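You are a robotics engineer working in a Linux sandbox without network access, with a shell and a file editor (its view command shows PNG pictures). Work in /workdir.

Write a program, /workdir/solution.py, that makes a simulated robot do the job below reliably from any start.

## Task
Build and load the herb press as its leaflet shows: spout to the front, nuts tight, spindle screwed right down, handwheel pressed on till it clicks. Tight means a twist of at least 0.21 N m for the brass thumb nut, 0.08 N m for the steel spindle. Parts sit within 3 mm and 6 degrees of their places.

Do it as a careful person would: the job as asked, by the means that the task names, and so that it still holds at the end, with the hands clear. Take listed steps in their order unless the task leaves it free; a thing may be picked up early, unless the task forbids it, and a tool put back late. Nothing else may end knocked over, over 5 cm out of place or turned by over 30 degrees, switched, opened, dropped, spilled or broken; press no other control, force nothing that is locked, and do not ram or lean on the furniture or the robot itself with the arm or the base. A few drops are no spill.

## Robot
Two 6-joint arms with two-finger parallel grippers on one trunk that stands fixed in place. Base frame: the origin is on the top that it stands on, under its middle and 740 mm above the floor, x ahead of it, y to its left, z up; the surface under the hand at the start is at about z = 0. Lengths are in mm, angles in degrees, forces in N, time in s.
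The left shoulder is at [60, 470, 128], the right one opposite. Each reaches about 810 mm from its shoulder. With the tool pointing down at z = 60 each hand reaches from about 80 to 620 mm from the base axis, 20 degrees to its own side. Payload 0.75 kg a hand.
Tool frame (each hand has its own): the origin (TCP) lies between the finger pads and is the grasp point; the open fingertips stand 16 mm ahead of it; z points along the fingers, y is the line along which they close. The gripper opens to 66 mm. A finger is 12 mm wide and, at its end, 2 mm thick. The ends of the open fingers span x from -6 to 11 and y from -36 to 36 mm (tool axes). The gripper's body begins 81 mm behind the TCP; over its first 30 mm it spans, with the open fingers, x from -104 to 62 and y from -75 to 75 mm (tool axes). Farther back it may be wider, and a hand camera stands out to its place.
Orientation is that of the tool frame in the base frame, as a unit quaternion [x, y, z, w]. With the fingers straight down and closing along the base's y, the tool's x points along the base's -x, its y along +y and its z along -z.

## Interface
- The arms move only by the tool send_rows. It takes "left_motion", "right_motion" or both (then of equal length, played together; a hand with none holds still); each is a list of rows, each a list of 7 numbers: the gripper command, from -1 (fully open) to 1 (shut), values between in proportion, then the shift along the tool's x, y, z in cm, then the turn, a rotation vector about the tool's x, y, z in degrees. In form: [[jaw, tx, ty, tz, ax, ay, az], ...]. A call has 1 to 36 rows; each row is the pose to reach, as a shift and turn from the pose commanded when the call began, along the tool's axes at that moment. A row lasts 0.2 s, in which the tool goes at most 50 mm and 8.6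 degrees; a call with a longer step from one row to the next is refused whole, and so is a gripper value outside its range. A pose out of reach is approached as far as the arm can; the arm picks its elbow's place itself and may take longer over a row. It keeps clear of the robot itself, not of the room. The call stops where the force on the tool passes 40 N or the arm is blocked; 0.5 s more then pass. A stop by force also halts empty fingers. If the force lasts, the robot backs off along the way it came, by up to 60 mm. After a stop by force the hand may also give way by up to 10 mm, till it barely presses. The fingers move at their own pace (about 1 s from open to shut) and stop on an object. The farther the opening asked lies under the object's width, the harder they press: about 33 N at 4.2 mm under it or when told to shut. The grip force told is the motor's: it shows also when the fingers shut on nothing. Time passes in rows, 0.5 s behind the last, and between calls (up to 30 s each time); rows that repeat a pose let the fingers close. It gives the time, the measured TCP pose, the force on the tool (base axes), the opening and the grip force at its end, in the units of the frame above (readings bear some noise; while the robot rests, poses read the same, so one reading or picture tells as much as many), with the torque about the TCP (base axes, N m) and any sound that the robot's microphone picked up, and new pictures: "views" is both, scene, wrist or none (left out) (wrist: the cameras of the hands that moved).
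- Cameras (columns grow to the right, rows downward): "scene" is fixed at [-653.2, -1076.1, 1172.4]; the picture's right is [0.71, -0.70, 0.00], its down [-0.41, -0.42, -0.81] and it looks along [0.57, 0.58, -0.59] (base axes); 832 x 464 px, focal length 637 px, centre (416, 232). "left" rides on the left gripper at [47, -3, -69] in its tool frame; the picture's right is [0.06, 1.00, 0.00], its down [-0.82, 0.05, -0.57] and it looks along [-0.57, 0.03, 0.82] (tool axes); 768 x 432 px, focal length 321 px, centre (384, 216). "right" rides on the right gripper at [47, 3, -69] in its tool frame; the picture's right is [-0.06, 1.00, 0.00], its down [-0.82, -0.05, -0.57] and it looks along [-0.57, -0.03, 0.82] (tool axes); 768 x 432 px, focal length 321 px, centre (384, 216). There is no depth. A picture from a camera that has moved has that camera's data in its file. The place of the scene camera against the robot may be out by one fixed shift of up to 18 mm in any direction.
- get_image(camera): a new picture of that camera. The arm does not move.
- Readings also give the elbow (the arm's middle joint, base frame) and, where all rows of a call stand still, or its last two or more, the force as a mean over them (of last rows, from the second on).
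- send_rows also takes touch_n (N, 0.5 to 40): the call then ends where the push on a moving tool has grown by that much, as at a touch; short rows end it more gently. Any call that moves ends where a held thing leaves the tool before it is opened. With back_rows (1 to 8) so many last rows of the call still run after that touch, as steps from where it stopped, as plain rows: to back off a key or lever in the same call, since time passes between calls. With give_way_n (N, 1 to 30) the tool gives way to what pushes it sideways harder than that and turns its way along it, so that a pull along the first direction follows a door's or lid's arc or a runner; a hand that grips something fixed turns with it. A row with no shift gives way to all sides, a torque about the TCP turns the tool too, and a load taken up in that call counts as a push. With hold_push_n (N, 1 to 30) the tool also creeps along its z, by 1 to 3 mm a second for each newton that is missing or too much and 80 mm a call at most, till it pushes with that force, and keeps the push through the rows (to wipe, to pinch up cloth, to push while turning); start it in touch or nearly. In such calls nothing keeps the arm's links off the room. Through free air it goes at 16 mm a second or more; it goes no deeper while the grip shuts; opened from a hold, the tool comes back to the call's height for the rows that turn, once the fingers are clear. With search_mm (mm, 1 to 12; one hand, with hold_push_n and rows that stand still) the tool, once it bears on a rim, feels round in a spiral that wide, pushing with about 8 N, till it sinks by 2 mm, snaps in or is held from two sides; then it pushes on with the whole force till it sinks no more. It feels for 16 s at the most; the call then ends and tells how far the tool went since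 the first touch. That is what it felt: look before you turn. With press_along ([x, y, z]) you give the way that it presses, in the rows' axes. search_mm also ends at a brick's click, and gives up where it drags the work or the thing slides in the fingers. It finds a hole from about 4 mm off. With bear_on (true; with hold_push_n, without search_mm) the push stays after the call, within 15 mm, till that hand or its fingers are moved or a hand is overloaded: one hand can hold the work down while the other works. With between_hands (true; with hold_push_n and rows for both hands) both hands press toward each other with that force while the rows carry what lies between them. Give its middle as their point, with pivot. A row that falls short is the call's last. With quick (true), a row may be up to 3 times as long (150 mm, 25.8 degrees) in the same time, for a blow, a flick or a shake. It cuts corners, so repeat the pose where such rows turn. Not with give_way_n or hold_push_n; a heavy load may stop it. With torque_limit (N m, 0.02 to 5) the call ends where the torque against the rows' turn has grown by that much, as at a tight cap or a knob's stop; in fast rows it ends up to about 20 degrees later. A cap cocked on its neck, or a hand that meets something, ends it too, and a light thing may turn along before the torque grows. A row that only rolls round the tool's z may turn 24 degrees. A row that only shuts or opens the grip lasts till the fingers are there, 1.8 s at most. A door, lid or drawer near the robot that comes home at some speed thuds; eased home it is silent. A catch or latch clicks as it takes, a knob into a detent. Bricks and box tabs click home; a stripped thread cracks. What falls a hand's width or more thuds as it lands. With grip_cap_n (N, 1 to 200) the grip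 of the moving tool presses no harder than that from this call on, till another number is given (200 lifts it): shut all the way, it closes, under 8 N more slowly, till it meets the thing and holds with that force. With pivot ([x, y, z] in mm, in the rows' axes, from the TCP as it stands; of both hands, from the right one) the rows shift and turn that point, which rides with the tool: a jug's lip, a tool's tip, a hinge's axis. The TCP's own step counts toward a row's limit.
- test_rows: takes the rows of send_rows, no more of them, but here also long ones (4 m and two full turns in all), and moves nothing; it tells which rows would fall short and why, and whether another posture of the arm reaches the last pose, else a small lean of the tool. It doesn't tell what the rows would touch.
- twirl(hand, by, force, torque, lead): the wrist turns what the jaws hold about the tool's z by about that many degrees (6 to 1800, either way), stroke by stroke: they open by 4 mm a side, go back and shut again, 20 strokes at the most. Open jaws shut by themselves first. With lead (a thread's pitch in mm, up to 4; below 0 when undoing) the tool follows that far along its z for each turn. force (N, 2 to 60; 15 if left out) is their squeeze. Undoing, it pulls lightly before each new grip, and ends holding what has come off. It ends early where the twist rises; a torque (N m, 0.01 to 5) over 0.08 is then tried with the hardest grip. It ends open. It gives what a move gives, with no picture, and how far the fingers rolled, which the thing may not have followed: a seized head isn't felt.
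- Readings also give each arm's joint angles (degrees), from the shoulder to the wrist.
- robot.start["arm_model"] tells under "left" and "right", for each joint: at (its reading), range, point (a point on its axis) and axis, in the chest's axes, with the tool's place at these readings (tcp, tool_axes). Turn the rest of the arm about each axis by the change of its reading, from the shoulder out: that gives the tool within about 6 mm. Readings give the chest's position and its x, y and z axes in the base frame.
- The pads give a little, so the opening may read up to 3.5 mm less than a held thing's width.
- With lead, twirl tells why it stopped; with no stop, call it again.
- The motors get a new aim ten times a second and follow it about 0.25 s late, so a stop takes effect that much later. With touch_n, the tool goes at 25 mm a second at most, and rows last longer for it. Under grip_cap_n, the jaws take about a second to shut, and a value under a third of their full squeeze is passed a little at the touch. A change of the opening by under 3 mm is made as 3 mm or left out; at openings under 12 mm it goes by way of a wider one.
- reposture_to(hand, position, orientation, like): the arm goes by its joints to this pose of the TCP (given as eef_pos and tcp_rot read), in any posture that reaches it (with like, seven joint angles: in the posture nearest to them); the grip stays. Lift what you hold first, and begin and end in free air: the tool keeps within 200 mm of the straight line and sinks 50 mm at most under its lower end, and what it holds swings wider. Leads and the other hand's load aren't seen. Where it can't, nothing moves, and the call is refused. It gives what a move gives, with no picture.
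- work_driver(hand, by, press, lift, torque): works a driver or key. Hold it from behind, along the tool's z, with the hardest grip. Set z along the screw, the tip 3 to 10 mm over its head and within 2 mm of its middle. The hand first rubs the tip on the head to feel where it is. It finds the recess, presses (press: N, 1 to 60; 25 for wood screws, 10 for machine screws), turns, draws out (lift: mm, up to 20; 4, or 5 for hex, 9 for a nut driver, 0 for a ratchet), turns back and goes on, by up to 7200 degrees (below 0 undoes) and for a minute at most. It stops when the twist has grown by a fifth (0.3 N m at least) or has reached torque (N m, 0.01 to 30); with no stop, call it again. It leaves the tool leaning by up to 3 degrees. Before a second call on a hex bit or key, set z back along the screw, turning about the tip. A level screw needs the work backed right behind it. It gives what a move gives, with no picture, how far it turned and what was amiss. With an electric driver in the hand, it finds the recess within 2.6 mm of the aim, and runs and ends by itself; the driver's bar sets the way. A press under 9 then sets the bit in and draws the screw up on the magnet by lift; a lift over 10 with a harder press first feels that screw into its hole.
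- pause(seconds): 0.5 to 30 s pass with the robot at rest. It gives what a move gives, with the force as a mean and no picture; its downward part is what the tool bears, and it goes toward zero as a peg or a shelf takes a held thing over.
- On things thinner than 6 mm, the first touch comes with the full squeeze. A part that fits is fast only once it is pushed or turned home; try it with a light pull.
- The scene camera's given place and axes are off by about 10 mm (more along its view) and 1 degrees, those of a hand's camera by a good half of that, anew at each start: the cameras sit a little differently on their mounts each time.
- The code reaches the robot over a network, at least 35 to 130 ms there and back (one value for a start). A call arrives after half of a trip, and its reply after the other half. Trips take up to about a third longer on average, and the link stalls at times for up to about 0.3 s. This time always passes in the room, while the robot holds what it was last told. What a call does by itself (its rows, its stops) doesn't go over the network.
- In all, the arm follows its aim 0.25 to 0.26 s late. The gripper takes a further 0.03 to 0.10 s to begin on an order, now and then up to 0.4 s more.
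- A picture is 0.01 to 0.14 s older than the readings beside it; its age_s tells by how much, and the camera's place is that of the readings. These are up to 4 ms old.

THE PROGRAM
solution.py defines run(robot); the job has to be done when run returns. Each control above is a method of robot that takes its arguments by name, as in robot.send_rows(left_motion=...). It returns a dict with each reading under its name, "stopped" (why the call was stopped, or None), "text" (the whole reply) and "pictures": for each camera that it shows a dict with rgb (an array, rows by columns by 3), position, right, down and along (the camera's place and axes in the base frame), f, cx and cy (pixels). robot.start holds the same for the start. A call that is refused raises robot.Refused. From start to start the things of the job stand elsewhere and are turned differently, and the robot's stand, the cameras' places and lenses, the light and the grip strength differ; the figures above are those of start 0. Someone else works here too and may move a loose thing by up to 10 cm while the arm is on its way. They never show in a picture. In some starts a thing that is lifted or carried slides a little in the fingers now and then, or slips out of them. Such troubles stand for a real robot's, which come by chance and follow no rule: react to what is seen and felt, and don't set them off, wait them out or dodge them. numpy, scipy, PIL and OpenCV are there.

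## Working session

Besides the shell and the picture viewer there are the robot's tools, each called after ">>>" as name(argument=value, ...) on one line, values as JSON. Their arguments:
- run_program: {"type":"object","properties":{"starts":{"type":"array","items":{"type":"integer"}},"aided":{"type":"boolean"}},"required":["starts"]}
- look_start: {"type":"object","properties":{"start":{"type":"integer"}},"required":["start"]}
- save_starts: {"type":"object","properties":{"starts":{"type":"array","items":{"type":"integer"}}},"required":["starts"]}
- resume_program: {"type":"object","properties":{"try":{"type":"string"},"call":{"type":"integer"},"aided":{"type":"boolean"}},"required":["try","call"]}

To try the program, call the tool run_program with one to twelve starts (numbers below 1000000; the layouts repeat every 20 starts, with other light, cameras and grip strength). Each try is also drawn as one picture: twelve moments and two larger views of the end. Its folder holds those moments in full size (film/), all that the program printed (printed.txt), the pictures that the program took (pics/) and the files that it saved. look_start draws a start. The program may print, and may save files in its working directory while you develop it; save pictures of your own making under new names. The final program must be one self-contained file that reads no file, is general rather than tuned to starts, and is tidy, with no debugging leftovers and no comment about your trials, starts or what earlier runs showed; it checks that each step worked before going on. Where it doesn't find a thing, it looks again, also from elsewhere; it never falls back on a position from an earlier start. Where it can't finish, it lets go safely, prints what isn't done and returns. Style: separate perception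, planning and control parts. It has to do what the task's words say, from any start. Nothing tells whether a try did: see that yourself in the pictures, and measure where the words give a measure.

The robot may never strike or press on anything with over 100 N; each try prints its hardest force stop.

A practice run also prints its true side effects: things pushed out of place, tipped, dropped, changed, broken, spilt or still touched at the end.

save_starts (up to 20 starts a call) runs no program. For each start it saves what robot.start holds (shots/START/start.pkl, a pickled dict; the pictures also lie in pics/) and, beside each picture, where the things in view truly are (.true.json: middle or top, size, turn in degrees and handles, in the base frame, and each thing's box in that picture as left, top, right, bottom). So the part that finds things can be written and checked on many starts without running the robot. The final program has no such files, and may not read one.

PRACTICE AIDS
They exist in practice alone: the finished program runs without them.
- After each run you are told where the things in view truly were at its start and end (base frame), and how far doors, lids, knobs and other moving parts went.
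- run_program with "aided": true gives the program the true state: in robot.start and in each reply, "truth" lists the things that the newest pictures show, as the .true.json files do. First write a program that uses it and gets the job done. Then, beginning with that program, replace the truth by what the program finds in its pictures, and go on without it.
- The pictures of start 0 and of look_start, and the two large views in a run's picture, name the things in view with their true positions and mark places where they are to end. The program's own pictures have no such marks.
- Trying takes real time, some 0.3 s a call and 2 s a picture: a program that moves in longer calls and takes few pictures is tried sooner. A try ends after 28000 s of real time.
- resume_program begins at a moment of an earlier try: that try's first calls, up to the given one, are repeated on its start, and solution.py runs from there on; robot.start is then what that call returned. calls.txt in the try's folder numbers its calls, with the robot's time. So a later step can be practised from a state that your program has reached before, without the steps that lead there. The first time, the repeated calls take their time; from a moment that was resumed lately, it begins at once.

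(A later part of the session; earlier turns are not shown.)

View /tmp/v1.png

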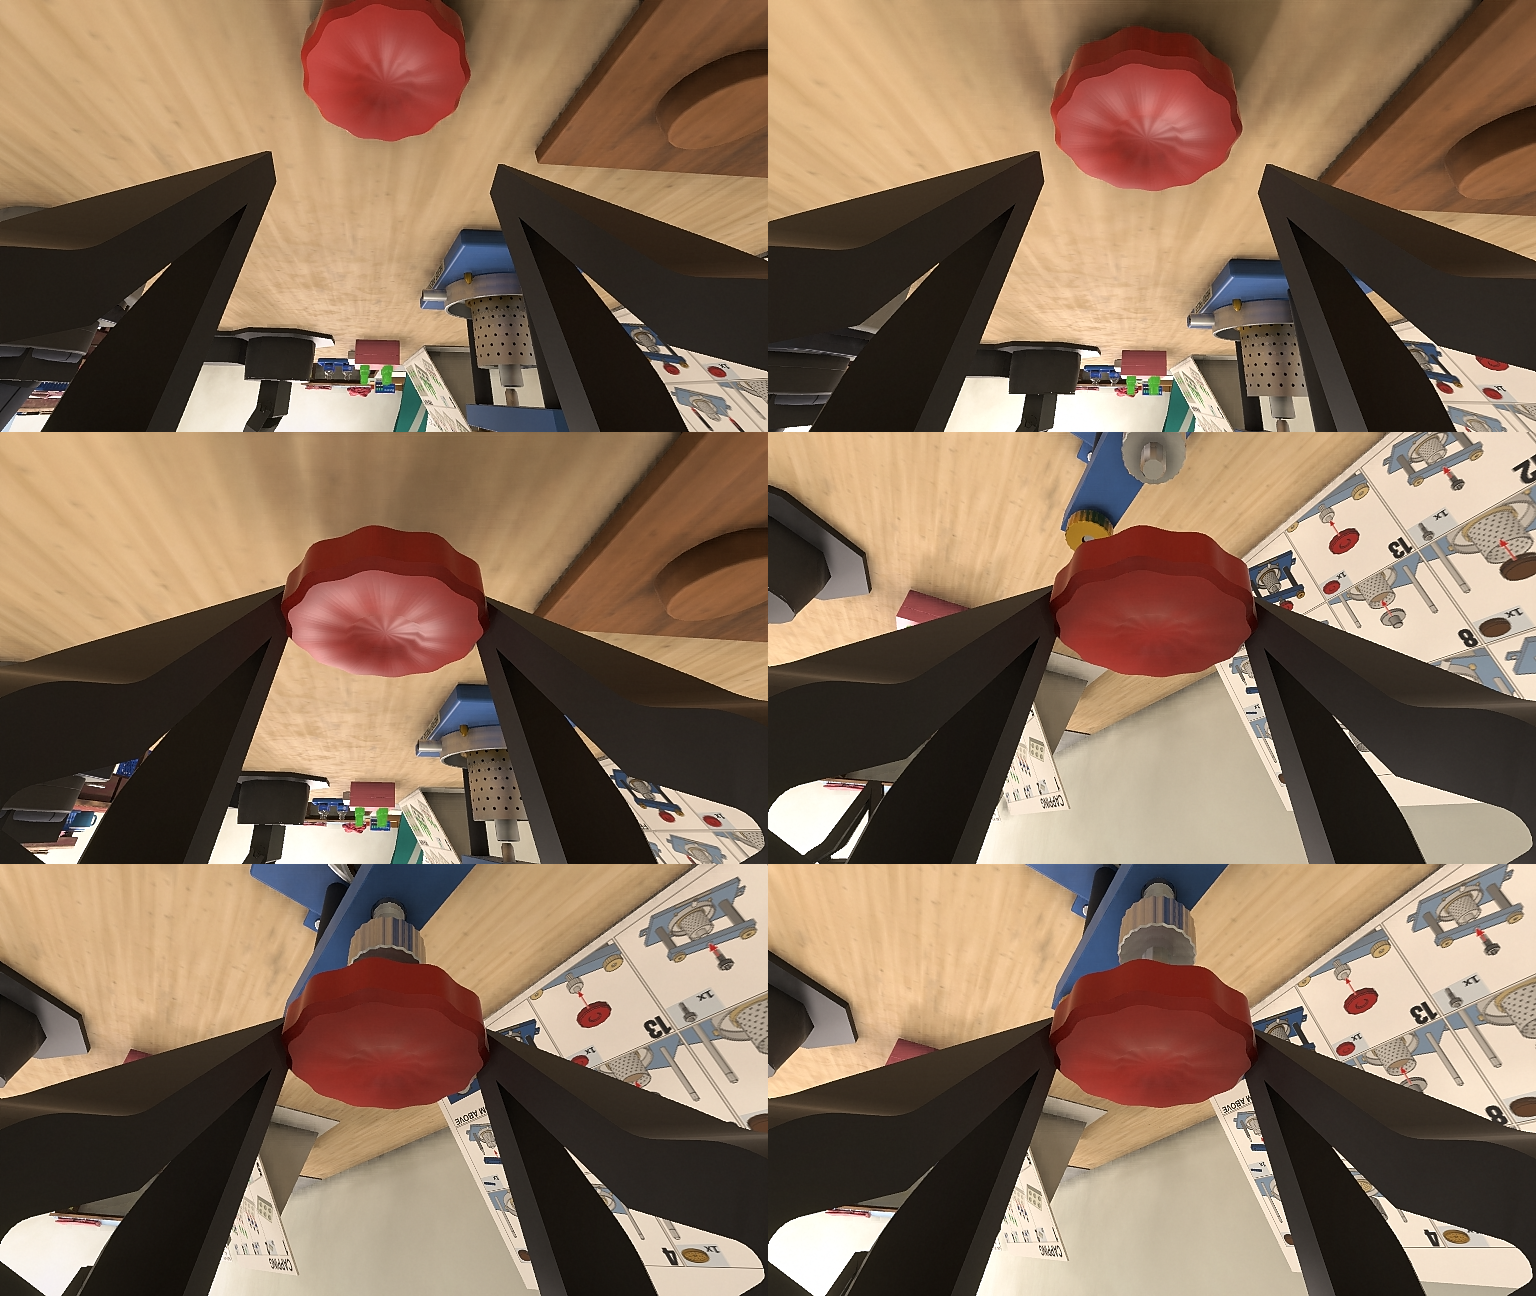

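```bash
cd /workdir && python3 dev/build.py dev/x_log.py dev/x_state.py && cat src/d_planning.py
```

```text
# ======================================================================================
# Planning: which hand takes a part, how, and along which way
# ======================================================================================

def shortfall(value, wanted):
    return max(1 - value / wanted, 0) ** 2


class Obstacles:
    """Points on all that a hand must keep clear of, except one thing."""

    WIDE, NARROW = 13.0, 7.0

    def __init__(self, scene, without=None):
        self.bodies = scene.bodies(without)
        self.known = np.vstack([body.cloud for body in self.bodies + ROBOT_BODIES])
        self.guessed = scene.table.cloud

    @staticmethod
    def _clearance(body, cloud):
        low, high = body.bounds
        near = cloud[(cloud[:, 2] > low[2] - 30) & (cloud[:, 1] > low[1] - 30) & (cloud[:, 1] < high[1] + 30)]
        near = near[(near[:, 0] > low[0] - 30) & (near[:, 0] < high[0] + 30)]
        return min(body.distance(near).min(), 30) if len(near) else 30

    def _finger_cost(self, tool, gap):
        fingers = Body(finger_shape(round(gap)), tool)
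        clear = self._clearance(fingers, self.known)
        if -0.3 < clear < 7:
            clear = min(clear, self.finger_room(tool, gap))
        if clear < -0.3 or fingers.bounds[0][2] < 0.5:
            return np.inf
        return 2 * shortfall(clear, 7) + shortfall(self._clearance(fingers, self.guessed), 9)

    def cost(self, tool, width):
        """How cramped a hand is that opens around something this wide, and how far it had best open.

        The cost is infinite where the hand would touch something.
        """
        palm, wide = Body(PALM, tool), min(width + self.WIDE, FULL_GAP)
        clear = min(self._clearance(palm, self.known), palm.bounds[0][2])
        if clear < 4:
            return np.inf, wide
        cost, gap = self._finger_cost(tool, wide), wide
        if cost > 0.6 and width + self.NARROW < wide:
            cost, gap = min((cost, gap), (self._finger_cost(tool, width + self.NARROW) + 0.6, width + self.NARROW))
        return cost + 3 * shortfall(clear, 25) + shortfall(self._clearance(palm, self.guessed), 20), gap

    def clearance(self, tool, gap, hold=None):
        """The least distance from a hand, with what it holds, to anything."""
        bodies = [Body(finger_shape(round(gap)), tool), Body(PALM, tool)]
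        bodies += [Body(hold.thing.kind.shape, tool @ hold.grip)] if hold else []
        return min(min(self._clearance(body, self.known), self._clearance(body, self.guessed) + 6,
                       body.bounds[0][2]) for body in bodies)

    def finger_room(self, tool, gap):
        """The least distance from the ends of the fingers to a known body."""
        ends = carry(tool, finger_ends(round(gap)))
        return min(body.distance(ends).min() for body in self.bodies)

    def room(self, tool):
        """The least distance from an empty hand to anything, however far it opens."""
        return min(self.clearance(tool, gap) for gap in (0, FULL_GAP / 2, FULL_GAP))


@dataclass
class Move:
    """One carry: an arm takes a thing by a grasp to a goal, which is a stopover unless it is final."""
    arm: object
    grasp: Grasp
    goal: np.ndarray
    final: bool = True


class Planner:
    """Chooses grasps, stopovers and routes; it counts how often an arm has failed to get hold of a thing by a grasp."""

    STOPOVER_COST, FAILURE_COST, MARGIN = 3.0, 1.5, 20.0

    def __init__(self, scene, arms):
        self.scene, self.arms = scene, arms
        self.failures = Counter()

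    @staticmethod
    def posture_cost(arm, tool, rise, least_slack):
        """How awkward a pose of the tool, and the pose so much above it, are for an arm."""
        if tool[2, 2] > -0.45:
            return np.inf
        slack = min(arm.calibration.slack(shifted(tool, z * UP)) for z in (0, rise))
        if slack < least_slack:
            return np.inf
        q, off_plumb = arm.calibration.rough_joints(tool), np.pi - tilt_of(tool)
        return (1.5 * shortfall(slack, 14) + 0.25 * (q[5] / np.pi) ** 2 + 0.3 * (q[3] / np.pi) ** 2
                + 0.5 * (off_plumb / (25 * DEG)) ** 2 + 80 * tool[2, 1] ** 2)

    def best_twin(self, arm, kind, pose, tool_in_part, width, obstacles, rise, least_slack=-5):
        """Of the poses that are the same to a part as this one, the handiest: (cost, pose)."""
        options = [(self.posture_cost(arm, pose @ twin @ tool_in_part, rise, least_slack), pose @ twin)
                   for twin in kind.twins]
        best = np.inf, None
        for cost, option in sorted(options, key=lambda item: item[0]):
            if cost >= best[0]:
                break
            cost += obstacles.cost(option @ tool_in_part, width)[0]
            if cost < best[0]:
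                best = cost, option
        return best

    def _costs(self, kind, pose, obstacles, choices, rise=15, taking=False):
        """The cost of each (arm, grasp) for setting down or taking a part at this pose, where it is possible."""
        costs = {}
        for arm, grasp in choices:
            tool_in_part = grasp.approach if taking else grasp.pose
            costs[arm, grasp], _ = self.best_twin(arm, kind, pose, tool_in_part, grasp.width, obstacles, rise, 0)
        return {choice: cost for choice, cost in costs.items() if cost < np.inf}

    def _choices(self, kind, most_lean=np.pi):
        return [(arm, grasp) for arm in self.arms for grasp in kind.grasps if abs(grasp.lean) <= most_lean]

    def _picks(self, thing, obstacles, most_lean=np.pi):
        """The cost of each (arm, grasp) by which a thing can be taken where it is."""
        costs = self._costs(thing.kind, thing.pose, obstacles, self._choices(thing.kind, most_lean), taking=True)
        return {choice: cost + self.FAILURE_COST * self.failures[(thing, *choice)] for choice, cost in costs.items()}

    def regrasp(self, thing, most_lean):
        """The handiest way to take hold of a thing where it is."""
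        costs = self._picks(thing, Obstacles(self.scene, thing), most_lean)
        if not costs:
            raise Trouble(f"no hand reaches the {thing.kind.name}")
        return Move(*min(costs, key=lambda choice: costs[choice] + abs(choice[1].lean) / (2 * DEG)), thing.pose)

    def carry(self, thing, goal, rise):
        """The next move that brings a thing toward its goal, and the cost of the whole way."""
        kind, obstacles = thing.kind, Obstacles(self.scene, thing)
        picks = self._picks(thing, obstacles)
        places = self._costs(kind, goal, obstacles, self._choices(kind), rise)
        options = [(picks[choice] + cost, Move(*choice, goal)) for choice, cost in places.items() if choice in picks]
        direct = min([cost for cost, _ in options], default=np.inf)
        if picks and places and direct > min(picks.values()) + min(places.values()) + self.STOPOVER_COST + 0.5:
            options += self._stopovers(thing, obstacles, picks, places)
        if not options:
            raise Trouble(f"no way was found to bring the {kind.name} to its place")
        return min(options, key=lambda option: option[0])

    def aside(self, thing):
        """A move that puts a thing down on a free spot."""
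        obstacles = Obstacles(self.scene, thing)
        picks = self._picks(thing, obstacles)
        options = picks and self._stopovers(thing, obstacles, picks, dict.fromkeys(self._choices(thing.kind, 0.3), 0))
        if not options:
            raise Trouble(f"the {thing.kind.name} can't be moved out of the way")
        return min(options, key=lambda option: option[0])[1]

    def _stopovers(self, thing, obstacles, picks, places):
        """Ways by a spot on the table where the part is put down and taken anew."""
        kind = thing.kind
        picks, places = ({choice: costs[choice] for choice in sorted(costs, key=costs.get)[:30]}
                         for costs in (picks, places))
        turns = [frame(rotation=rot_z(yaw * DEG)) for yaw in range(0, 360, 45)]
        rests = [] if kind is SPINDLE else turns[:1] if kind.round else turns
        if tilt_of(thing.pose) > 0.5 or kind is SPINDLE:
            rests += [turn @ rest for turn in turns for rest in kind.tipped]
        options = []
        for spot in self._free_spots(kind, obstacles, *(min(costs, key=costs.get)[0] for costs in (picks, places))):
            for pose in (shifted(rest, spot - carry(rest, (0, 0, kind.height / 2)) * [1, 1, 0]) for rest in rests):
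                down = self._costs(kind, pose, obstacles, picks)
                up = self._costs(kind, pose, obstacles, places, taking=True)
                if down and up:
                    first = min(down, key=lambda choice: down[choice] + picks[choice])
                    cost = down[first] + picks[first] + min(up[choice] + places[choice] for choice in up)
                    options.append((cost + self.STOPOVER_COST, Move(*first, pose, final=False)))
        return options

    def _free_spots(self, kind, obstacles, *arms, count=5):
        """A few spots of bare table, apart from each other, that are near to these arms."""
        spots = level_grid((110, -380), (520, 380), 15, 0).reshape(-1, 3)
        room = np.minimum(cKDTree(obstacles.known[:, :2]).query(spots[:, :2])[0],
                          [self.scene.table.room_at(spot) for spot in spots]) - kind.span
        reach = np.max([np.linalg.norm((spots - arm.linkage.shoulder)[:, :2], axis=1) for arm in arms], axis=0)
        cost = np.maximum(reach - 500, 0) / 40 + np.maximum(55 - room, 0) / 25 + np.abs(spots[:, 0] - 250) / 500
        chosen = []
        for spot in spots[room > 10][np.argsort(cost[room > 10])]:
            if len(chosen) < count and all(np.linalg.norm(spot - other) > 40 for other in chosen):
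                chosen.append(spot)
        return chosen

    def way_out(self, thing):
        """The least shift that draws a thing on the table out from under the spout."""
        if self.scene.fitted and thing.body.bounds[0][2] < PLATE_TOP - 6:
            pan = self.scene.in_press(PAN).body.cloud
            column = np.vstack([pan - drop * UP for drop in (0, 8, 16, 24)])
            for shift in np.outer(stations(0, -45, -3), self.scene.base[:3, 0]):
                if thing.body.distance(column - shift).min() > 4:
                    return shift
        return np.zeros(3)

    def release_pose(self, hold, goal):
        """The lowest pose, at or a little above a goal, at which the fingers have room to let go of a thing."""
        obstacles = Obstacles(self.scene, hold.thing)
        for pose in (shifted(goal, rise * UP) for rise in stations(0, 10, 0.5)):
            if min(obstacles.finger_room(hold.tool_for(pose), hold.grasp.width + more) for more in (0, 3, 6)) > 1.5:
                return pose
        return goal

    def viewpoint(self, arm, point, distance, slant, heading=None):
        """A handy pose from which a hand's camera sees a point from this far, this much off the vertical."""
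        obstacles, options = Obstacles(self.scene), []
        ahead = np.arctan2(*(point - arm.linkage.shoulder)[1::-1])
        headings = range(-120, 121, 30) if heading is None else [heading]
        for turn, pitch in itertools.product(headings, range(-30, 41, 10)):
            facing = rot_z(ahead + turn * DEG)
            eye = point + distance * facing @ [-np.sin(slant), 0, np.cos(slant)]
            axes = facing @ rot_y(-pitch * DEG) @ FINGERS_DOWN
            tool = arm.calibration.reachable(frame(eye - axes @ arm.camera.mount[:3, 3], axes))
            aside = carry(inverse(tool @ arm.camera.mount), point)
            aside = np.linalg.norm(aside[:2]) / max(aside[2], 1)
            cost = self.posture_cost(arm, tool, 0, -5) + 6 * aside ** 2 + 0.3 * np.linalg.norm(
                twist_between(arm.pose, tool)[3:])
            if cost < np.inf and aside < 0.45 and obstacles.room(tool) > 12:
                options.append((cost, tool))
        return min(options, key=lambda option: option[0])[1] if options else None

    def route(self, arm, tool, hold=None):
        """Postures that take an arm, clear of everything, to a pose of its tool."""
        obstacles = Obstacles(self.scene, hold.thing if hold else None)
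        start, goal = arm.q, arm.calibration.posture(tool)
        best = -np.inf, None
        for back, inward, level in itertools.product((0, 45), (0, 90, -70), (0, 110, 150, 190, 230, 280)):
            way = self._climb(arm, start, back, level, inward) + self._climb(arm, goal, back, level, inward)[::-1]
            margin, least = self._margin(arm, way, obstacles, hold)
            if margin >= 0:
                return way[1:]
            if least > 0 and margin > best[0]:
                best = margin, way[1:]
        if best[1] is None:
            raise Trouble(f"the {arm.side} arm finds no free way")
        return best[1]

    def _climb(self, arm, q, back, level, inward):
        """Postures from q so far back along the fingers, straight up to a level, and there in toward the shoulder."""
        poses = [arm.calibration.pose(q) @ frame(-distance * UP) for distance in stations(0, back, 45)]
        poses += [shifted(poses[-1], rise * UP) for rise in stations(0, max(level - poses[-1][2, 3], 0), 45)[1:]]
        if inward:
            poses.append(shifted(poses[-1], inward * unit((arm.linkage.shoulder - poses[-1][:3, 3]) * [1, 1, 0])))
        return [q] + [arm.calibration.posture(pose) for pose in poses[1:]]

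    def _margin(self, arm, way, obstacles, hold):
        """By how much a way is clearer than it need be, and its least clearance; near its ends less is asked."""
        postures = [way[0]]
        for a, b in zip(way, way[1:]):
            postures += list(np.linspace(a, b, int(np.abs((b - a) * [5, 5, 5, 2, 2, 1]).max() / 0.17) + 2)[1:])
        poses = np.array([arm.calibration.pose(q) for q in postures])
        gone = np.r_[0, np.cumsum(np.linalg.norm(np.diff(poses[:, :3, 3], axis=0), axis=1))]
        clear = np.array([obstacles.clearance(pose, arm.gap, hold) for pose in poses])
        wanted = np.minimum(np.minimum(clear[0] + 0.25 * gone, clear[-1] + 0.25 * (gone[-1] - gone)) - 4, self.MARGIN)
        return (clear - wanted).min(), clear.min() - min(clear[0], clear[-1], 2) + 2
```

>>> run_program(starts=[3004,4016], aided=true)

```text
start 3004: the program ran to its end; ended at 1301 s after 787 calls; force stops 0; side effects: none; picture: runs/052_start3004/film.png
truly, at the start (base frame, mm): drip pan middle [245.0, -270.0, 10.0], turned -75.0 degrees; brass sieve middle [350.0, 254.0, 27.0], turned -91.0 degrees; perforated cylinder middle [475.0, -244.0, 30.0], turned 81.0 degrees; herb bag middle [473.0, -23.0, 10.0], turned -35.0 degrees; white divider middle [349.0, 174.0, 25.0], turned -91.0 degrees; herb bag middle [437.0, -384.0, 10.0], turned 149.0 degrees; steel ram middle [460.0, -170.0, 15.0], turned 88.0 degrees; black pillar middle [487.0, 252.0, 59.0], turned -91.0 degrees; black pillar middle [486.0, 195.0, 59.0], turned -91.0 degrees; blue crossbeam middle [156.0, -43.0, 9.0], turned -166.0 degrees; brass thumb nut middle [422.0, 260.0, 18.0], turned -91.0 degrees; brass thumb nut middle [421.0, 210.0, 18.0], turned -91.0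 degrees; steel spindle middle [425.0, 103.0, 11.0], turned -86.0 degrees; red handwheel middle [230.0, 174.0, 9.0], turned -65.0 degrees; wooden parts board middle [411.0, 208.0, 20.0], turned -91.0 degrees; orange cap middle [320.0, 350.0, 20.0], turned -90.0 degrees
truly, at the end (base frame, mm): drip pan middle [339.0, -51.0, 24.0], turned -90.0 degrees; brass sieve middle [350.0, -50.0, 23.0], turned -106.0 degrees; perforated cylinder middle [350.0, -50.0, 53.0], turned 96.0 degrees; steel ram middle [349.0, -50.0, 83.0], turned 88.0 degrees; black pillar middle [350.0, 23.0, 63.0], turned -123.0 degrees; black pillar middle [350.0, -122.0, 63.0], turned -92.0 degrees; blue crossbeam middle [350.0, -50.0, 121.0], turned 90.0 degrees; brass thumb nut middle [350.0, 22.0, 137.0], turned -140.0 degrees; brass thumb nut middle [350.0, -122.0, 137.0], turned 176.0 degrees; red handwheel middle [350.0, -50.0, 173.0], turned -36.0 degrees; green sprayer middle [280.0, -505.0, 46.0], turned -59.0 degrees; green sprayer middle [230.0, -505.0, 46.0], turned 34.0 degrees; green sprayer middle [280.0, -555.0, 46.0], turned -28.0 degrees; green sprayer middle [230.0, -555.0, 46.0], turned 65.0 degrees; white roller ball middle [245.0, 430.0, 19.0], turned 90.0 degrees; white roller ball middle [320.0, 430.0, 19.0], turned 90.0 degrees
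Trying again: the herb bag is not where it was.
The thumb nut is tightened to 0.33 N m.
The thumb nut is tightened to 0.36 N m.
The spindle is tightened to 0.25 N m.
The handwheel has clicked home.
The press is built and loaded.

start 4016: the program ran to its end; ended at 1119 s after 703 calls; force stops 0; side effects: none; picture: runs/052_start4016/film.png
truly, at the start (base frame, mm): drip pan middle [222.0, -222.0, 10.0], turned -67.0 degrees; brass sieve middle [304.0, 313.0, 27.0], turned -81.0 degrees; perforated cylinder middle [456.0, 22.0, 30.0], turned 101.0 degrees; herb bag middle [268.0, 51.0, 10.0], turned -131.0 degrees; white divider middle [317.0, 234.0, 25.0], turned -81.0 degrees; herb bag middle [647.0, -114.0, 10.0], turned -155.0 degrees; steel ram middle [393.0, -154.0, 15.0], turned 75.0 degrees; black pillar middle [439.0, 335.0, 59.0], turned -81.0 degrees; black pillar middle [448.0, 279.0, 59.0], turned -81.0 degrees; blue crossbeam middle [180.0, 43.0, 9.0], turned -104.0 degrees; brass thumb nut middle [373.0, 332.0, 18.0], turned -81.0 degrees; brass thumb nut middle [382.0, 282.0, 18.0], turned -81.0 degrees; steel spindle middle [398.0, 230.0, 47.0], turned -81.0 degrees; red handwheel middle [167.0, 185.0, 9.0], turned 80.0 degrees; green sprayer middle [280.0, -405.0, 46.0], turned -59.0 degrees; green sprayer middle [230.0, -405.0, 46.0], turned 34.0 degrees
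truly, at the end (base frame, mm): drip pan middle [339.0, 49.0, 24.0], turned -90.0 degrees; brass sieve middle [351.0, 49.0, 23.0], turned -171.0 degrees; perforated cylinder middle [351.0, 49.0, 53.0], turned 11.0 degrees; steel ram middle [351.0, 48.0, 83.0], turned 75.0 degrees; black pillar middle [350.0, -22.0, 63.0], turned -125.0 degrees; black pillar middle [350.0, 123.0, 63.0], turned -111.0 degrees; blue crossbeam middle [349.0, 51.0, 121.0], turned -90.0 degrees; brass thumb nut middle [350.0, 122.0, 137.0], turned -130.0 degrees; brass thumb nut middle [350.0, -22.0, 137.0], turned -129.0 degrees; red handwheel middle [349.0, 51.0, 173.0], turned 131.0 degrees; green sprayer middle [280.0, -455.0, 46.0], turned -28.0 degrees; green sprayer middle [230.0, -455.0, 46.0], turned 65.0 degrees; green sprayer middle [280.0, -405.0, 46.0], turned -59.0 degrees; green sprayer middle [280.0, -505.0, 46.0], turned 3.0 degrees; green sprayer middle [230.0, -405.0, 46.0], turned 34.0 degrees; green sprayer middle [230.0, -505.0, 46.0], turned 96.0 degrees
The thumb nut is tightened to 0.38 N m.
The thumb nut is tightened to 0.35 N m.
The spindle is tightened to 0.26 N m.
Trying again: the handwheel is not where it was.
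The handwheel has clicked home.
The press is built and loaded.
```

```bash
cd /workdir && awk '/==== .*handwheel/{f=1} f' runs/052_start3004/trace.txt | cut -c1-230; echo; awk '/==== .*handwheel/{f=1} f' runs/052_start4016/trace.txt | cut -c1-230; cat src/b2_things.py
```

```text
==== #696 t=1170.3 handwheel
#696 t=1170.3 PICK handwheel left 25 True [-120.8 223.9 0.0][0.0 0.0 0.0]
  #701 pic144 0.44/167 [0.1 -0.2 0.2]     locate handwheel 0.55/229 [-119.9 224.2 -0.6][-0.0 -0.1 -90.0] err[0.1 0.2 -0.6] true[-120 224 9] tilt 0
  #704 align True off [1.2 0.7 0.0 0.3 0.0 0.0] h6.0 [-50 -2 135 -33 30 61]
  #705 pic145 0.39/158      locate handwheel 0.56/238 [-119.9 224.6 -0.7][-0.0 -0.2 -90.0] err[0.1 0.5 -0.7] true[-120 224 9] tilt 0
  #705 align True off [1.1 0.3 0.0 0.2 0.0 0.0] h6.1 [-50 -2 135 -33 30 61]
  #706 align True off [0.3 -0.9 0.0 -0.1 -0.3 -0.0] h4.0 
  #708 dip to 10.0 short -0.1 xy [0.2 -0.7] F [0.6, -0.2, 0.1]
  #709 gripped gap 53.7 32.6 [0.6 0.0 -0.4 0.0 0.1 0.0]
  #711 pic146 0.42/156      hold True 0.59/231 0.59/231 [-0.2 0.1 -0.5 -0.0 0.2 0.0] [-116.7 222.6 27.7][-0.9 -0.3 -90.0]  err[0.2 -0.4 -0.3] true[-117 223 37] tilt 1
  #714 pic147 0.74/26      hold True 0.61/231 0.61/231 [-0.1 0.1 -0.6 0.0 0.2 -0.0] [0.5 -1.3 230.0][0.3 -0.0 -60.4]  err[-0.4 -0.3 -1.0] true[1 -1 240] tilt 0
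  #715 align True off [0.2 -1.1 0.0 -0.1 -0.0 -0.4] h3.3 [-60 32 53 -2 70 -4]
  #716 pic148 0.73/45 [-0.2 0.0 -0.1]     slid? False 0.58/231 0.58/231  err[-0.4 -0.0 -0.8] true[0 0 186] tilt 1
  #718 align True off [0.4 -0.0 0.0 0.2 0.1 -0.3] h5.0 
  #722 dip to 168.0 short 2.4 xy [0.8 -1.3] F [-3.9, 4.9, 3.2]
  #724 align True off [0.7 -1.4 0.0 0.2 0.1 -0.0] h6.8 [-60 32 52 -1 71 -5]
  #725 pic149 0.73/43 [-0.0 -0.0 -0.1]     slid? False 0.47/229 0.49/228  err[0.2 -0.1 -0.3] true[0 0 189] tilt 4
  #735 align False off [1.5 -1.3 0.0 -0.1 -0.1 0.1] h12.4 
  #739 dip to 168.0 short 3.6 xy [1.3 -2.0] F [-3.5, 7.3, 6.7]
  #742 pic150 0.74/25      hold True 0.47/231 0.48/228 [-0.7 0.2 0.7 0.0 0.2 -0.0] [0.2 -2.7 229.2][-0.4 0.2 -60.0]  err[0.1 -0.7 -1.8] true[0 -2 240] tilt 4
  #746 align True off [1.1 -1.5 0.0 -0.3 0.0 0.1] h8.9 [-60 31 53 -2 70 -5]
  #747 pic151 0.74/41 [-0.1 -0.1 0.1]     slid? False 0.46/231 0.48/228  err[0.4 -1.1 -2.1] true[-1 1 193] tilt 4
  #755 align False off [1.3 -1.3 0.0 -0.2 -0.2 0.1] h8.3 
  #759 dip to 168.0 short 0.6 xy [1.6 -1.7] F [-0.5, -0.2, 0.1]
  #763 dip to 165.0 short 0.4 xy [1.4 -2.1] F [-3.1, 6.2, 0.3]
     let go gap 63.8
  #766 pic152 0.67/27      locate handwheel 0.63/190 [-1.7 1.8 165.1][-0.1 0.2 -0.0] err[-1.7 0.8 0.1] true[0 1 174] tilt 0
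     CHECKED [-1.7 1.3 1.1]  err[-1.7 0.8 0.1] true[0 1 174] tilt 0
  #770 pic153 0.72/88 [0.0 -0.1 -0.1]     locate handwheel 0.61/271 [-1.0 0.7 165.5][-0.2 0.1 60.0] err[-1.0 -0.3 0.5] true[0 1 174] tilt 0
  #771 align True off [-0.8 -1.4 0.0 0.0 -0.2 0.0] h13.4 [57 31 48 -1 97 -5]
  #772 pic154 0.73/84 [0.0 -0.1 -0.0]     locate handwheel 0.60/273 [-1.1 0.8 165.4][-0.2 0.1 60.0] err[-1.1 -0.2 0.4] true[0 1 174] tilt 0
  #772 align True off [-0.7 -1.5 0.0 0.0 -0.2 0.0] h13.5 [57 31 48 -1 97 -5]
  #775 align True off [-0.2 -0.6 0.0 -0.1 0.2 -0.1] h10.2 
  #780 dip to 181.4 short 0.9 xy [0.4 0.3] F [-1.2, -1.8, 7.1]
     #781 push [3.0 7.5 198.0][0.0 -0.2 -120.1] F [-0.2, -1.8, 11.8]
     #782 push [3.1 7.8 197.6][-0.1 -0.3 -120.1] F [-2.3, -3.6, 16.1]
   #783 send_rows {}  heard: snap
     #783 push [3.0 7.2 196.8][-0.1 -0.5 -120.1] F [-3.3, -4.3, 18.1]
  #786 pic155 0.72/85 [-0.0 -0.0 -0.0]     locate handwheel 0.59/199 [-0.9 0.4 164.1][-0.1 -0.1 -0.0] err[-0.9 0.4 0.1] true[0 0 173] tilt 0
     CHECKED [-0.9 -0.2 0.1]  err[-0.9 0.4 0.1] true[0 0 173] tilt 0
end 787 1300.8 1031 74

==== #645 t=1037.2 handwheel
#645 t=1037.2 PICK handwheel left 0 True [-182.9 134.7 0.0][0.0 0.0 0.0]
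  #649 pic133 0.41/93      locate handwheel 0.05/267 None
  #649 TROUBLE the handwheel is not where it was
==== #649 t=1045.6 handwheel
  #652 pic134 0.54/240 [0.3 -0.0 0.2]  #654 pic135 0.61/209 [-0.0 -0.3 0.2]  find 2 0.63 [-210.3 200.1 0.0][0.0 0.0 0.0] 0  err[-0.3 -0.9 0.0] true[-210 201 9] tilt 0
  #656 pic136 0.00/0   #658 pic137 0.57/41 [-0.2 -0.5 0.2]  find 4 0.6 [-210.3 200.2 0.0][0.0 0.0 0.0] 0  err[-0.3 -0.8 0.0] true[-210 201 9] tilt 0
#658 t=1062.6 PICK handwheel left 8 True [-210.3 200.2 0.0][0.0 0.0 0.0]
  #660 pic138 0.48/14      locate handwheel 0.55/274 [-210.2 200.7 -0.1][-0.0 0.1 -105.0] err[-0.2 -0.3 -0.1] true[-210 201 9] tilt 0
  #661 align True off [-0.7 -0.4 0.0 0.0 0.2 -0.2] h4.0 [-67 -14 146 -8 41 38]
  #662 pic139 0.00/0      locate handwheel 0.52/246 [-209.9 201.1 -0.2][-0.1 0.2 -105.0] err[0.1 0.2 -0.2] true[-210 201 9] tilt 0
  #662 align True off [-0.9 -0.8 0.0 0.1 0.2 -0.2] h4.1 [-67 -14 146 -8 41 38]
  #663 align True off [-0.6 -0.7 0.0 0.0 0.2 -0.1] h3.9 
  #665 dip to 9.3 short 0.5 xy [-0.2 -0.6] F [-0.1, -0.5, 0.4]
  #666 gripped gap 53.6 32.2 [0.8 0.0 0.4 0.0 0.5 0.0]
  #668 pic140 0.46/12      hold True 0.54/236 0.54/236 [0.1 -0.2 0.4 -0.0 0.5 0.0] [-209.9 199.7 28.9][-0.2 -0.0 -105.0]  err[0.1 -0.3 -0.1] true[-210 200 38] tilt 0
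  #671 pic141 0.72/65 [0.1 0.0 -0.0]     hold True 0.56/230 0.56/230 [-0.0 -0.1 0.3 -0.0 0.5 0.0] [-1.2 0.5 228.7][0.1 0.3 -60.5]  err[-1.2 -0.4 -0.3] true[0 1 238] tilt 0
  #672 align True off [0.3 0.8 0.0 0.0 0.0 0.1] h2.7 [-55 25 62 -1 84 -1]
  #673 pic142 0.73/62 [-0.1 -0.0 -0.1]     slid? False 0.55/230 0.55/231  err[-1.2 -0.3 -0.4] true[0 2 185] tilt 0
  #676 align True off [-0.4 0.1 0.0 0.2 0.1 -0.1] h4.6 
  #679 dip to 168.0 short -3.3 xy [0.1 -0.2] F [-2.7, 3.6, 1.0]
  #679 dip to 165.0 short -0.3 xy [0.1 -0.2] F [-2.7, 3.6, 1.0]
     let go gap 63.4
  #682 pic143 0.74/60 [-0.0 -0.0 -0.0]     locate handwheel 0.61/271 [-1.3 0.5 165.0][-0.1 0.2 -0.0] err[-0.3 -0.5 -0.0] true[-1 1 174] tilt 0
     CHECKED [-0.3 0.0 1.0]  err[-0.3 -0.5 -0.0] true[-1 1 174] tilt 0
  #685 pic144 0.74/79 [-0.1 -0.0 -0.0]     locate handwheel 0.64/270 [-1.3 0.8 165.7][-0.2 0.3 -60.0] err[-0.3 -0.2 0.7] true[-1 1 174] tilt 0
  #686 align True off [0.1 -0.8 0.0 -0.1 0.0 -0.1] h12.0 [-56 32 46 -0 99 -1]
  #687 pic145 0.74/73 [0.1 0.0 -0.0]     locate handwheel 0.62/271 [-1.5 0.6 165.5][-0.2 0.4 -60.0] err[-0.5 -0.4 0.5] true[-1 1 174] tilt 0
  #687 align True off [0.4 -0.6 0.0 0.0 0.1 -0.1] h12.1 [-56 32 46 -0 99 -1]
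  #691 align True off [-0.0 0.2 0.0 -0.1 -0.2 0.1] h6.6 
  #694 dip to 181.5 short 0.9 xy [0.6 0.0] F [-0.3, 0.3, 2.6]
     #695 push [2.8 -5.6 198.2][0.2 -0.2 120.1] F [-1.8, 2.3, 5.8]
     #696 push [2.9 -5.8 198.0][0.2 -0.3 120.1] F [1.8, 0.0, 14.8]
     #697 push [2.9 -5.8 197.9][0.2 -0.3 120.1] F [-1.8, 2.9, 15.9]
     #698 push [2.9 -5.8 197.9][0.3 -0.2 120.1] F [-1.1, 1.7, 19.2]
   #699 send_rows {}  heard: snap
     #699 push [2.7 -5.6 196.8][-0.0 0.1 120.1] F [-1.2, 4.2, 22.9]
  #702 pic146 0.75/73 [-0.0 0.0 -0.0]     locate handwheel 0.62/208 [-1.4 0.9 164.4][-0.1 0.2 -0.0] err[-0.4 -0.0 0.4] true[-1 1 173] tilt 0
     CHECKED [-0.3 0.5 0.4]  err[-0.4 -0.0 0.4] true[-1 1 173] tilt 0
end 703 1119.2 923 72
# ======================================================================================
# Models: the press and its parts (each with its origin at the middle of its underside)
# ======================================================================================

PLATE_TOP, BOARD_TOP, PEDESTAL_TOP = 14.0, 10.0, 22.0
ROD_Y, ROD_TOP = 72.0, 142.5
BLUE = (-1, 0, 1)


def base_shapes():
    """The blue plate with its lugs, and the rods, pins and bolts on it."""
    plate, fittings = Shape(2.5, BLUE).slab((-57.2, 57.2), (-94, 94), (3.5, PLATE_TOP - 1)), Shape()
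    for side in (-1, 1):
        plate.solid(block((-11.7, 11.7), (side * 94, side * 115.3), (0, 4.8)))
        for z in (1, 4.8):
            plate.line((-11.7, side * 115.3, z), (11.7, side * 115.3, z))
            for x in (-11.7, 11.7):
                plate.line((x, side * 115.3, z), (x, side * 95, z))
        rod = (0, side * ROD_Y)
        fittings.solid(Tube(3.76, PLATE_TOP, ROD_TOP - 1, at=rod)).barrel(3.76, (*rod, 15), (*rod, 138))
        fittings.ring(3.06, ROD_TOP, rod).ring(4.6, 7.6, (0, side * 105.7))
        for pin in ((-37.76, side * 37.76), (37.76, side * 37.76)):
            fittings.solid(Tube(3, 13, 20, at=pin)).ring(3, 13, pin).barrel(3, (*pin, 13), (*pin, 18))
    return plate, fittings


BASE_SHAPES = base_shapes()


def pan_shape():
    spout = Hull([(x, 4.6 * math.cos(a), 11 + 4.6 * math.sin(a)) for x in (-72, -49) for a in np.arange(8) * np.pi / 4])
    shape = Shape(2.0, BLUE).solid(Tube(48.9, 0, 19.5, 46), Tube(48, 0, 5), Tube(2.5, 0, 8.7), spout)
    return shape.ring(48.9, 19.5).ring(46, 19.5).ring(44.6, 5).ring(2.8, 9).barrel(4.6, (-70, 0, 11), (-52, 0, 11))


def sieve_shape():
    return Shape().drum(29.94, 0, 10, 27.2).solid(Tube(29, 0, 4.8, 4.47)).ring(4.47, 4.8).ring(26.2, 4.8)


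def cylinder_shape():
    shape = Shape().solid(Tube(25.4, 0, 57, 23.3), Tube(25.4, 57, 60, 24.7)).barrel(25.4, (0, 0, 2), (0, 0, 58))
    return shape.ring(25.35, 60).ring(23.3, 57).ring(23.3, 0).ring(25.4, 0.5)


def bag_shape():
    return Shape(ripple=0.2, soft=True).drum(21.4, 4.5, 15.2).solid(Tube(17, 0, 19.5))


def divider_shape():
    return Shape().solid(Tube(22, 1.45, 5.3)).ring(22, 5.3).ring(22, 1.45)


def ram_shape():
    shape = Shape().solid(Tube(22.33, 0, 8.5), Tube(9.08, 0, 29.2))
    shape.ring(22.33, 8.5).ring(20.5, 0).ring(9.08, 8.5).ring(7.95, 30)
    return shape.barrel(9.08, (0, 0, 10), (0, 0, 29))


def pillar_shape():
    shape = Shape().solid(Tube(8.84, 0, 97.5, 5.7))
    return shape.ring(8.84, 97.5).ring(5.7, 98).ring(8.84, 0.5).barrel(8.84, (0, 0, 1), (0, 0, 97))


def beam_shape():
    shape = Shape(2.0).slab((-13.9, 13.9), (-87.9, 87.9), (1, 18))
    return shape.ring(6.42, 18).ring(4.77, 18, (0, ROD_Y)).ring(4.77, 18, (0, -ROD_Y))


def nut_shape():
    shape = Shape(1.0, ripple=0.15).drum(13.6, 5.5, 14.6, 3.66).solid(Tube(8, 0, 6, 3.66))
    return shape.ring(8, 0).ring(3.66, 0)


def spindle_shape():
    shape = Shape(1.0).drum(12.72, 51, 64.1).solid(Tube(4.86, 60, 73.8), Tube(5.7, 25, 52), Tube(4.7, 0.5, 30))
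    shape.barrel(4.86, (0, 0, 65), (0, 0, 74)).barrel(5.7, (0, 0, 28), (0, 0, 47)).barrel(4.7, (0, 0, 3), (0, 0, 22))
    return shape.ring(3.9, 74.6)


def handwheel_shape():
    shape = Shape(ripple=0.55).drum(27.2, 6.7, 15.6).solid(Tube(26.1, 6.7, 17.6), Tube(10.8, 0, 7, 4.8))
    return shape.ring(26.1, 17.6).ring(10.8, 0).ring(4.8, 0)


@dataclass(eq=False)
class Grasp:
    """A pose of the tool in a part's frame; pinch is the point between the pads there.

    approach is the tool's pose before the fingers shut.
    """
    pose: np.ndarray
    approach: np.ndarray
    pinch: np.ndarray
    width: float
    lean: float


def grasps(top, depth, width, leans=(0, 8, 16, 25, 35, 45), off=0.0, turns=(0,), pad=3.4):
    """Grasps from above that reach depth below the top of two faces, leaning about the closing line."""
    found = []
    for turn, lean, flip in itertools.product(turns, sorted({*leans, *np.negative(leans)}), (0, np.pi)[:1 + (off > 0)]):
        pinch = rot_z(turn * DEG) @ [0, off, top - depth / 2]
        axes = rot_z(turn * DEG + flip) @ rot_y(-lean * DEG) @ FINGERS_DOWN
        pose = frame(pinch - axes @ [pad, 0, FINGERTIP - depth / 2], axes)
        found.append(Grasp(pose, pose, pinch, width, lean * DEG))
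    return found


def canted(straight, angle):
    """These grasps of a bar that lies along y, approached from either side; it rolls square as the fingers shut."""
    return [replace(grasp, approach=motion(np.array([0, 0, 3, 0, side * angle * DEG, 0]), grasp.pinch) @ grasp.pose)
            for grasp in straight for side in (-1, 1)]


def twins(count, height=None):
    """The motions that lay a part onto itself: turns about its axis, and end over end if its height is given."""
    turns = [frame(rotation=rot_z(2 * np.pi * k / count)) for k in range(count)]
    return turns + [frame((0, 0, height), rot_y(np.pi)) @ turn for turn in turns if height]


@dataclass(eq=False)
class Kind:
    """What is known of a sort of part.

    face is the height of the surface that shows best from above and tone the range of its colour,
    side_tone that when it lies on its side. level is what the part is laid out on, and tilts, in
    degrees, are its other ways of meeting the table. seat is how deep it may stand in a hole or over
    a peg. The outline of some flat parts doesn't tell how they tilt.
    """
    name: str
    shape: Shape
    radius: float
    height: float
    face: float
    tone: tuple
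    twins: list
    grasps: list
    level: float = 0.0
    tilts: tuple = ()
    seat: float = 10.0
    tilt_shows: bool = True
    side_tone: tuple = None

    def tone_at(self, pose):
        return self.side_tone if self.side_tone and abs(pose[2, 2]) < 0.7 else self.tone

    @property
    def tipped(self):
        """The poses in which the part touches the table when it isn't upright."""
        turns = [frame(rotation=rot_y(tilt * DEG)) for tilt in self.tilts]
        return [shifted(turn, -Body(self.shape, turn).bounds[0][2] * UP) for turn in turns]

    @property
    def round(self):
        return len(self.twins) > 4

    @property
    def rests(self):
        """The poses, but for place and heading, in which the part may be found."""
        levels = {0.0, BOARD_TOP, self.level}
        return [frame(z * UP) for z in levels] + [shifted(rest, z * UP) for rest in self.tipped for z in (0, BOARD_TOP)]

    @property
    def span(self):
        """The distance from its middle to its farthest point."""
        return np.linalg.norm(self.shape.corners - [0, 0, self.height / 2], axis=1).max()


# Ranges of redness, blueness and brightness, as logarithms against the table's wood.
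WOOD = (-0.04, 0.04), (-0.06, 0.06), (-0.4, 0.4)
SHADED_WOOD = (-0.05, 0.04), (-0.07, 0.07), (-1.5, -0.4)
DARK_WOOD = (0.09, 0.22), (-0.14, 0.02), (-1.1, -0.4)
STEEL = (-0.2, -0.1), (0.12, 0.32), (-0.55, 0.6)
MIRROR = (-0.2, -0.03), (0.08, 0.32), (-0.7, 0.6)
WHITE = (-0.2, -0.07), (0.14, 0.34), (0.1, 0.7)
BLACK = (-0.2, 0.0), (0.0, 0.32), (-2.5, -0.7)
YELLOW = (0.0, 0.2), (-1.15, -0.6), (-0.9, 0.5)
BROWN = (0.14, 0.27), (-0.45, -0.26), (-1.2, -0.45)
DIM_BROWN = (0.13, 0.3), (-0.45, -0.02), (-3.5, -0.45)
DEEP_BLUE = (-0.75, -0.38), (0.48, 0.8), (-0.9, 0.2)
RED = (0.6, 1.2), (0.03, 0.28), (-1.4, -0.2)

SLIGHT_LEANS = (0, 8, 16, 25)
PAN = Kind("drip pan", pan_shape(), 49, 20, 14, STEEL, twins(1),
           grasps(19.5, 11, 3, (0, 10, 20, 30), 47.5, range(120, 421, 12)))
SIEVE = Kind("sieve", sieve_shape(), 30, 10, 8, YELLOW, twins(24),
             grasps(10, 7, 60, SLIGHT_LEANS) + grasps(8.5, 4, 60, (45,)) + grasps(5.5, 4, 60, (135,)),
             PEDESTAL_TOP, (90, 180))
CYLINDER = Kind("cylinder", cylinder_shape(), 25.5, 60, 59, SHADED_WOOD, twins(24),
                grasps(60, 20, 51, (*SLIGHT_LEANS, 35, 45, 55)) + grasps(42, 24, 51, (90,)), 0, (90,), side_tone=STEEL)
BAG = Kind("herb bag", bag_shape(), 22, 20, 19, BROWN, twins(24, 20), grasps(19, 11, 43), 0, (90,), tilt_shows=False)
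DIVIDER = Kind("divider", divider_shape(), 22, 6, 5.3, WHITE, twins(24, 6), grasps(6, 4.2, 44, (0, 8, 16)),
               PEDESTAL_TOP, tilt_shows=False)
RAM = Kind("ram", ram_shape(), 22.5, 30, 8.5, STEEL, twins(24), grasps(30, 15, 18) + grasps(9, 10, 45, (90, 135)),
           0, (45, 90, 122, 180), side_tone=MIRROR)
PILLAR = Kind("pillar", pillar_shape(), 9, 98, 95, BLACK, twins(24, 98),
              grasps(98, 24, 18) + grasps(92, 9, 18, (45, 55)) + grasps(55, 12, 18, (90,)), BOARD_TOP, (90,), 27)
BEAM = Kind("crossbeam", beam_shape(), 88, 18, 17, DEEP_BLUE, twins(2, 18),
            grasps(18, 14, 28, (*SLIGHT_LEANS, 35, 45), turns=(90,))
            + canted(grasps(18, 14, 28, (16, 35), turns=(90,)), 14))
NUT = Kind("thumb nut", nut_shape(), 14, 15, 14, YELLOW, twins(24),
           grasps(15, 9.5, 28, (3, *SLIGHT_LEANS), pad=0) + grasps(10, 5, 28, (45, 90, 135)),
           BOARD_TOP, (90, 180), tilt_shows=False)
SPINDLE = Kind("spindle", spindle_shape(), 13, 75, 64.1, STEEL, twins(24),
               grasps(64.7, 12, 25.5, (2, 4, *SLIGHT_LEANS, 35, 45, 52, 60, 70, 81, 91, 102), pad=0),
               BOARD_TOP, (81,), 27)
HANDWHEEL = Kind("handwheel", handwheel_shape(), 27.5, 18, 16, RED, twins(24),
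                 grasps(17, 12, 54, SLIGHT_LEANS) + grasps(13, 6, 54, (45, 90, 135)), 0, (90, 180), tilt_shows=False)
KIT = (PAN, BEAM, CYLINDER, SIEVE, HANDWHEEL, BAG, BAG, DIVIDER, RAM, PILLAR, PILLAR, NUT, NUT, SPINDLE)


@dataclass(eq=False)
class Thing:
    """A part and where it is believed to be or, if it is lost, where it was last; misses are places where it wasn't."""
    kind: Kind
    pose: np.ndarray
    lost: bool = False
    misses: list = field(default_factory=list)

    @property
    def body(self):
        return Body(self.kind.shape, self.pose)

    @property
    def middle(self):
        return carry(self.pose, (0, 0, self.kind.height / 2))

    @property
    def top(self):
        return carry(self.pose, (0, 0, self.kind.height))


@dataclass
class Step:
    """One picture of the leaflet: a part, its place on the base, and how it gets there.

    It goes on the part of the kind `on`, whose middle it may leave by `play` to be nearer to its place.
    It first meets anything at the height `entry`, and is let go at the height `release`, if that is
    above its place. A part that guides loose ones is set anew if it is farther than `within` from
    its place. A threaded part has a pitch and is to be tightened to a twist.
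    """
    kind: Kind
    place: tuple
    entry: float
    on: Kind = None
    release: float = None
    play: float = 0.0
    within: float = np.inf
    pitch: float = None
    twist: float = None


CYLINDER_FLOOR, CYLINDER_TOP, RAM_TOP, BEAM_TOP = 23.0, 83.0, 99.0, 130.0
LEAFLET = (
    Step(PAN, (0, 0, PLATE_TOP), 22),
    Step(SIEVE, (0, 0, 18), 23, PAN, play=1.0),
    Step(CYLINDER, (0, 0, CYLINDER_FLOOR), 28, SIEVE, play=1.1, within=1.4),
    Step(BAG, (0, 0, CYLINDER_FLOOR), CYLINDER_TOP, CYLINDER, CYLINDER_TOP - 6.5),
    Step(DIVIDER, (0, 0, CYLINDER_FLOOR + 20), CYLINDER_TOP, CYLINDER, CYLINDER_TOP - 0.8),
    Step(BAG, (0, 0, CYLINDER_FLOOR + 26), CYLINDER_TOP, CYLINDER, CYLINDER_TOP - 6.5),
    Step(RAM, (0, 0, CYLINDER_FLOOR + 46), CYLINDER_TOP, CYLINDER),
    Step(PILLAR, (0, ROD_Y, PLATE_TOP), ROD_TOP),
    Step(PILLAR, (0, -ROD_Y, PLATE_TOP), ROD_TOP),
    Step(BEAM, (0, 0, BEAM_TOP - 18), ROD_TOP),
    Step(NUT, (0, ROD_Y, BEAM_TOP), ROD_TOP, release=ROD_TOP - 5, pitch=1.25, twist=0.21),
    Step(NUT, (0, -ROD_Y, BEAM_TOP), ROD_TOP, release=ROD_TOP - 5, pitch=1.25, twist=0.21),
    Step(SPINDLE, (0, 0, RAM_TOP), BEAM_TOP, BEAM, BEAM_TOP - 22, pitch=1.75, twist=0.08),
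    Step(HANDWHEEL, (0, 0, RAM_TOP + 65), RAM_TOP + SPINDLE.height, SPINDLE, RAM_TOP + 66),
)
```

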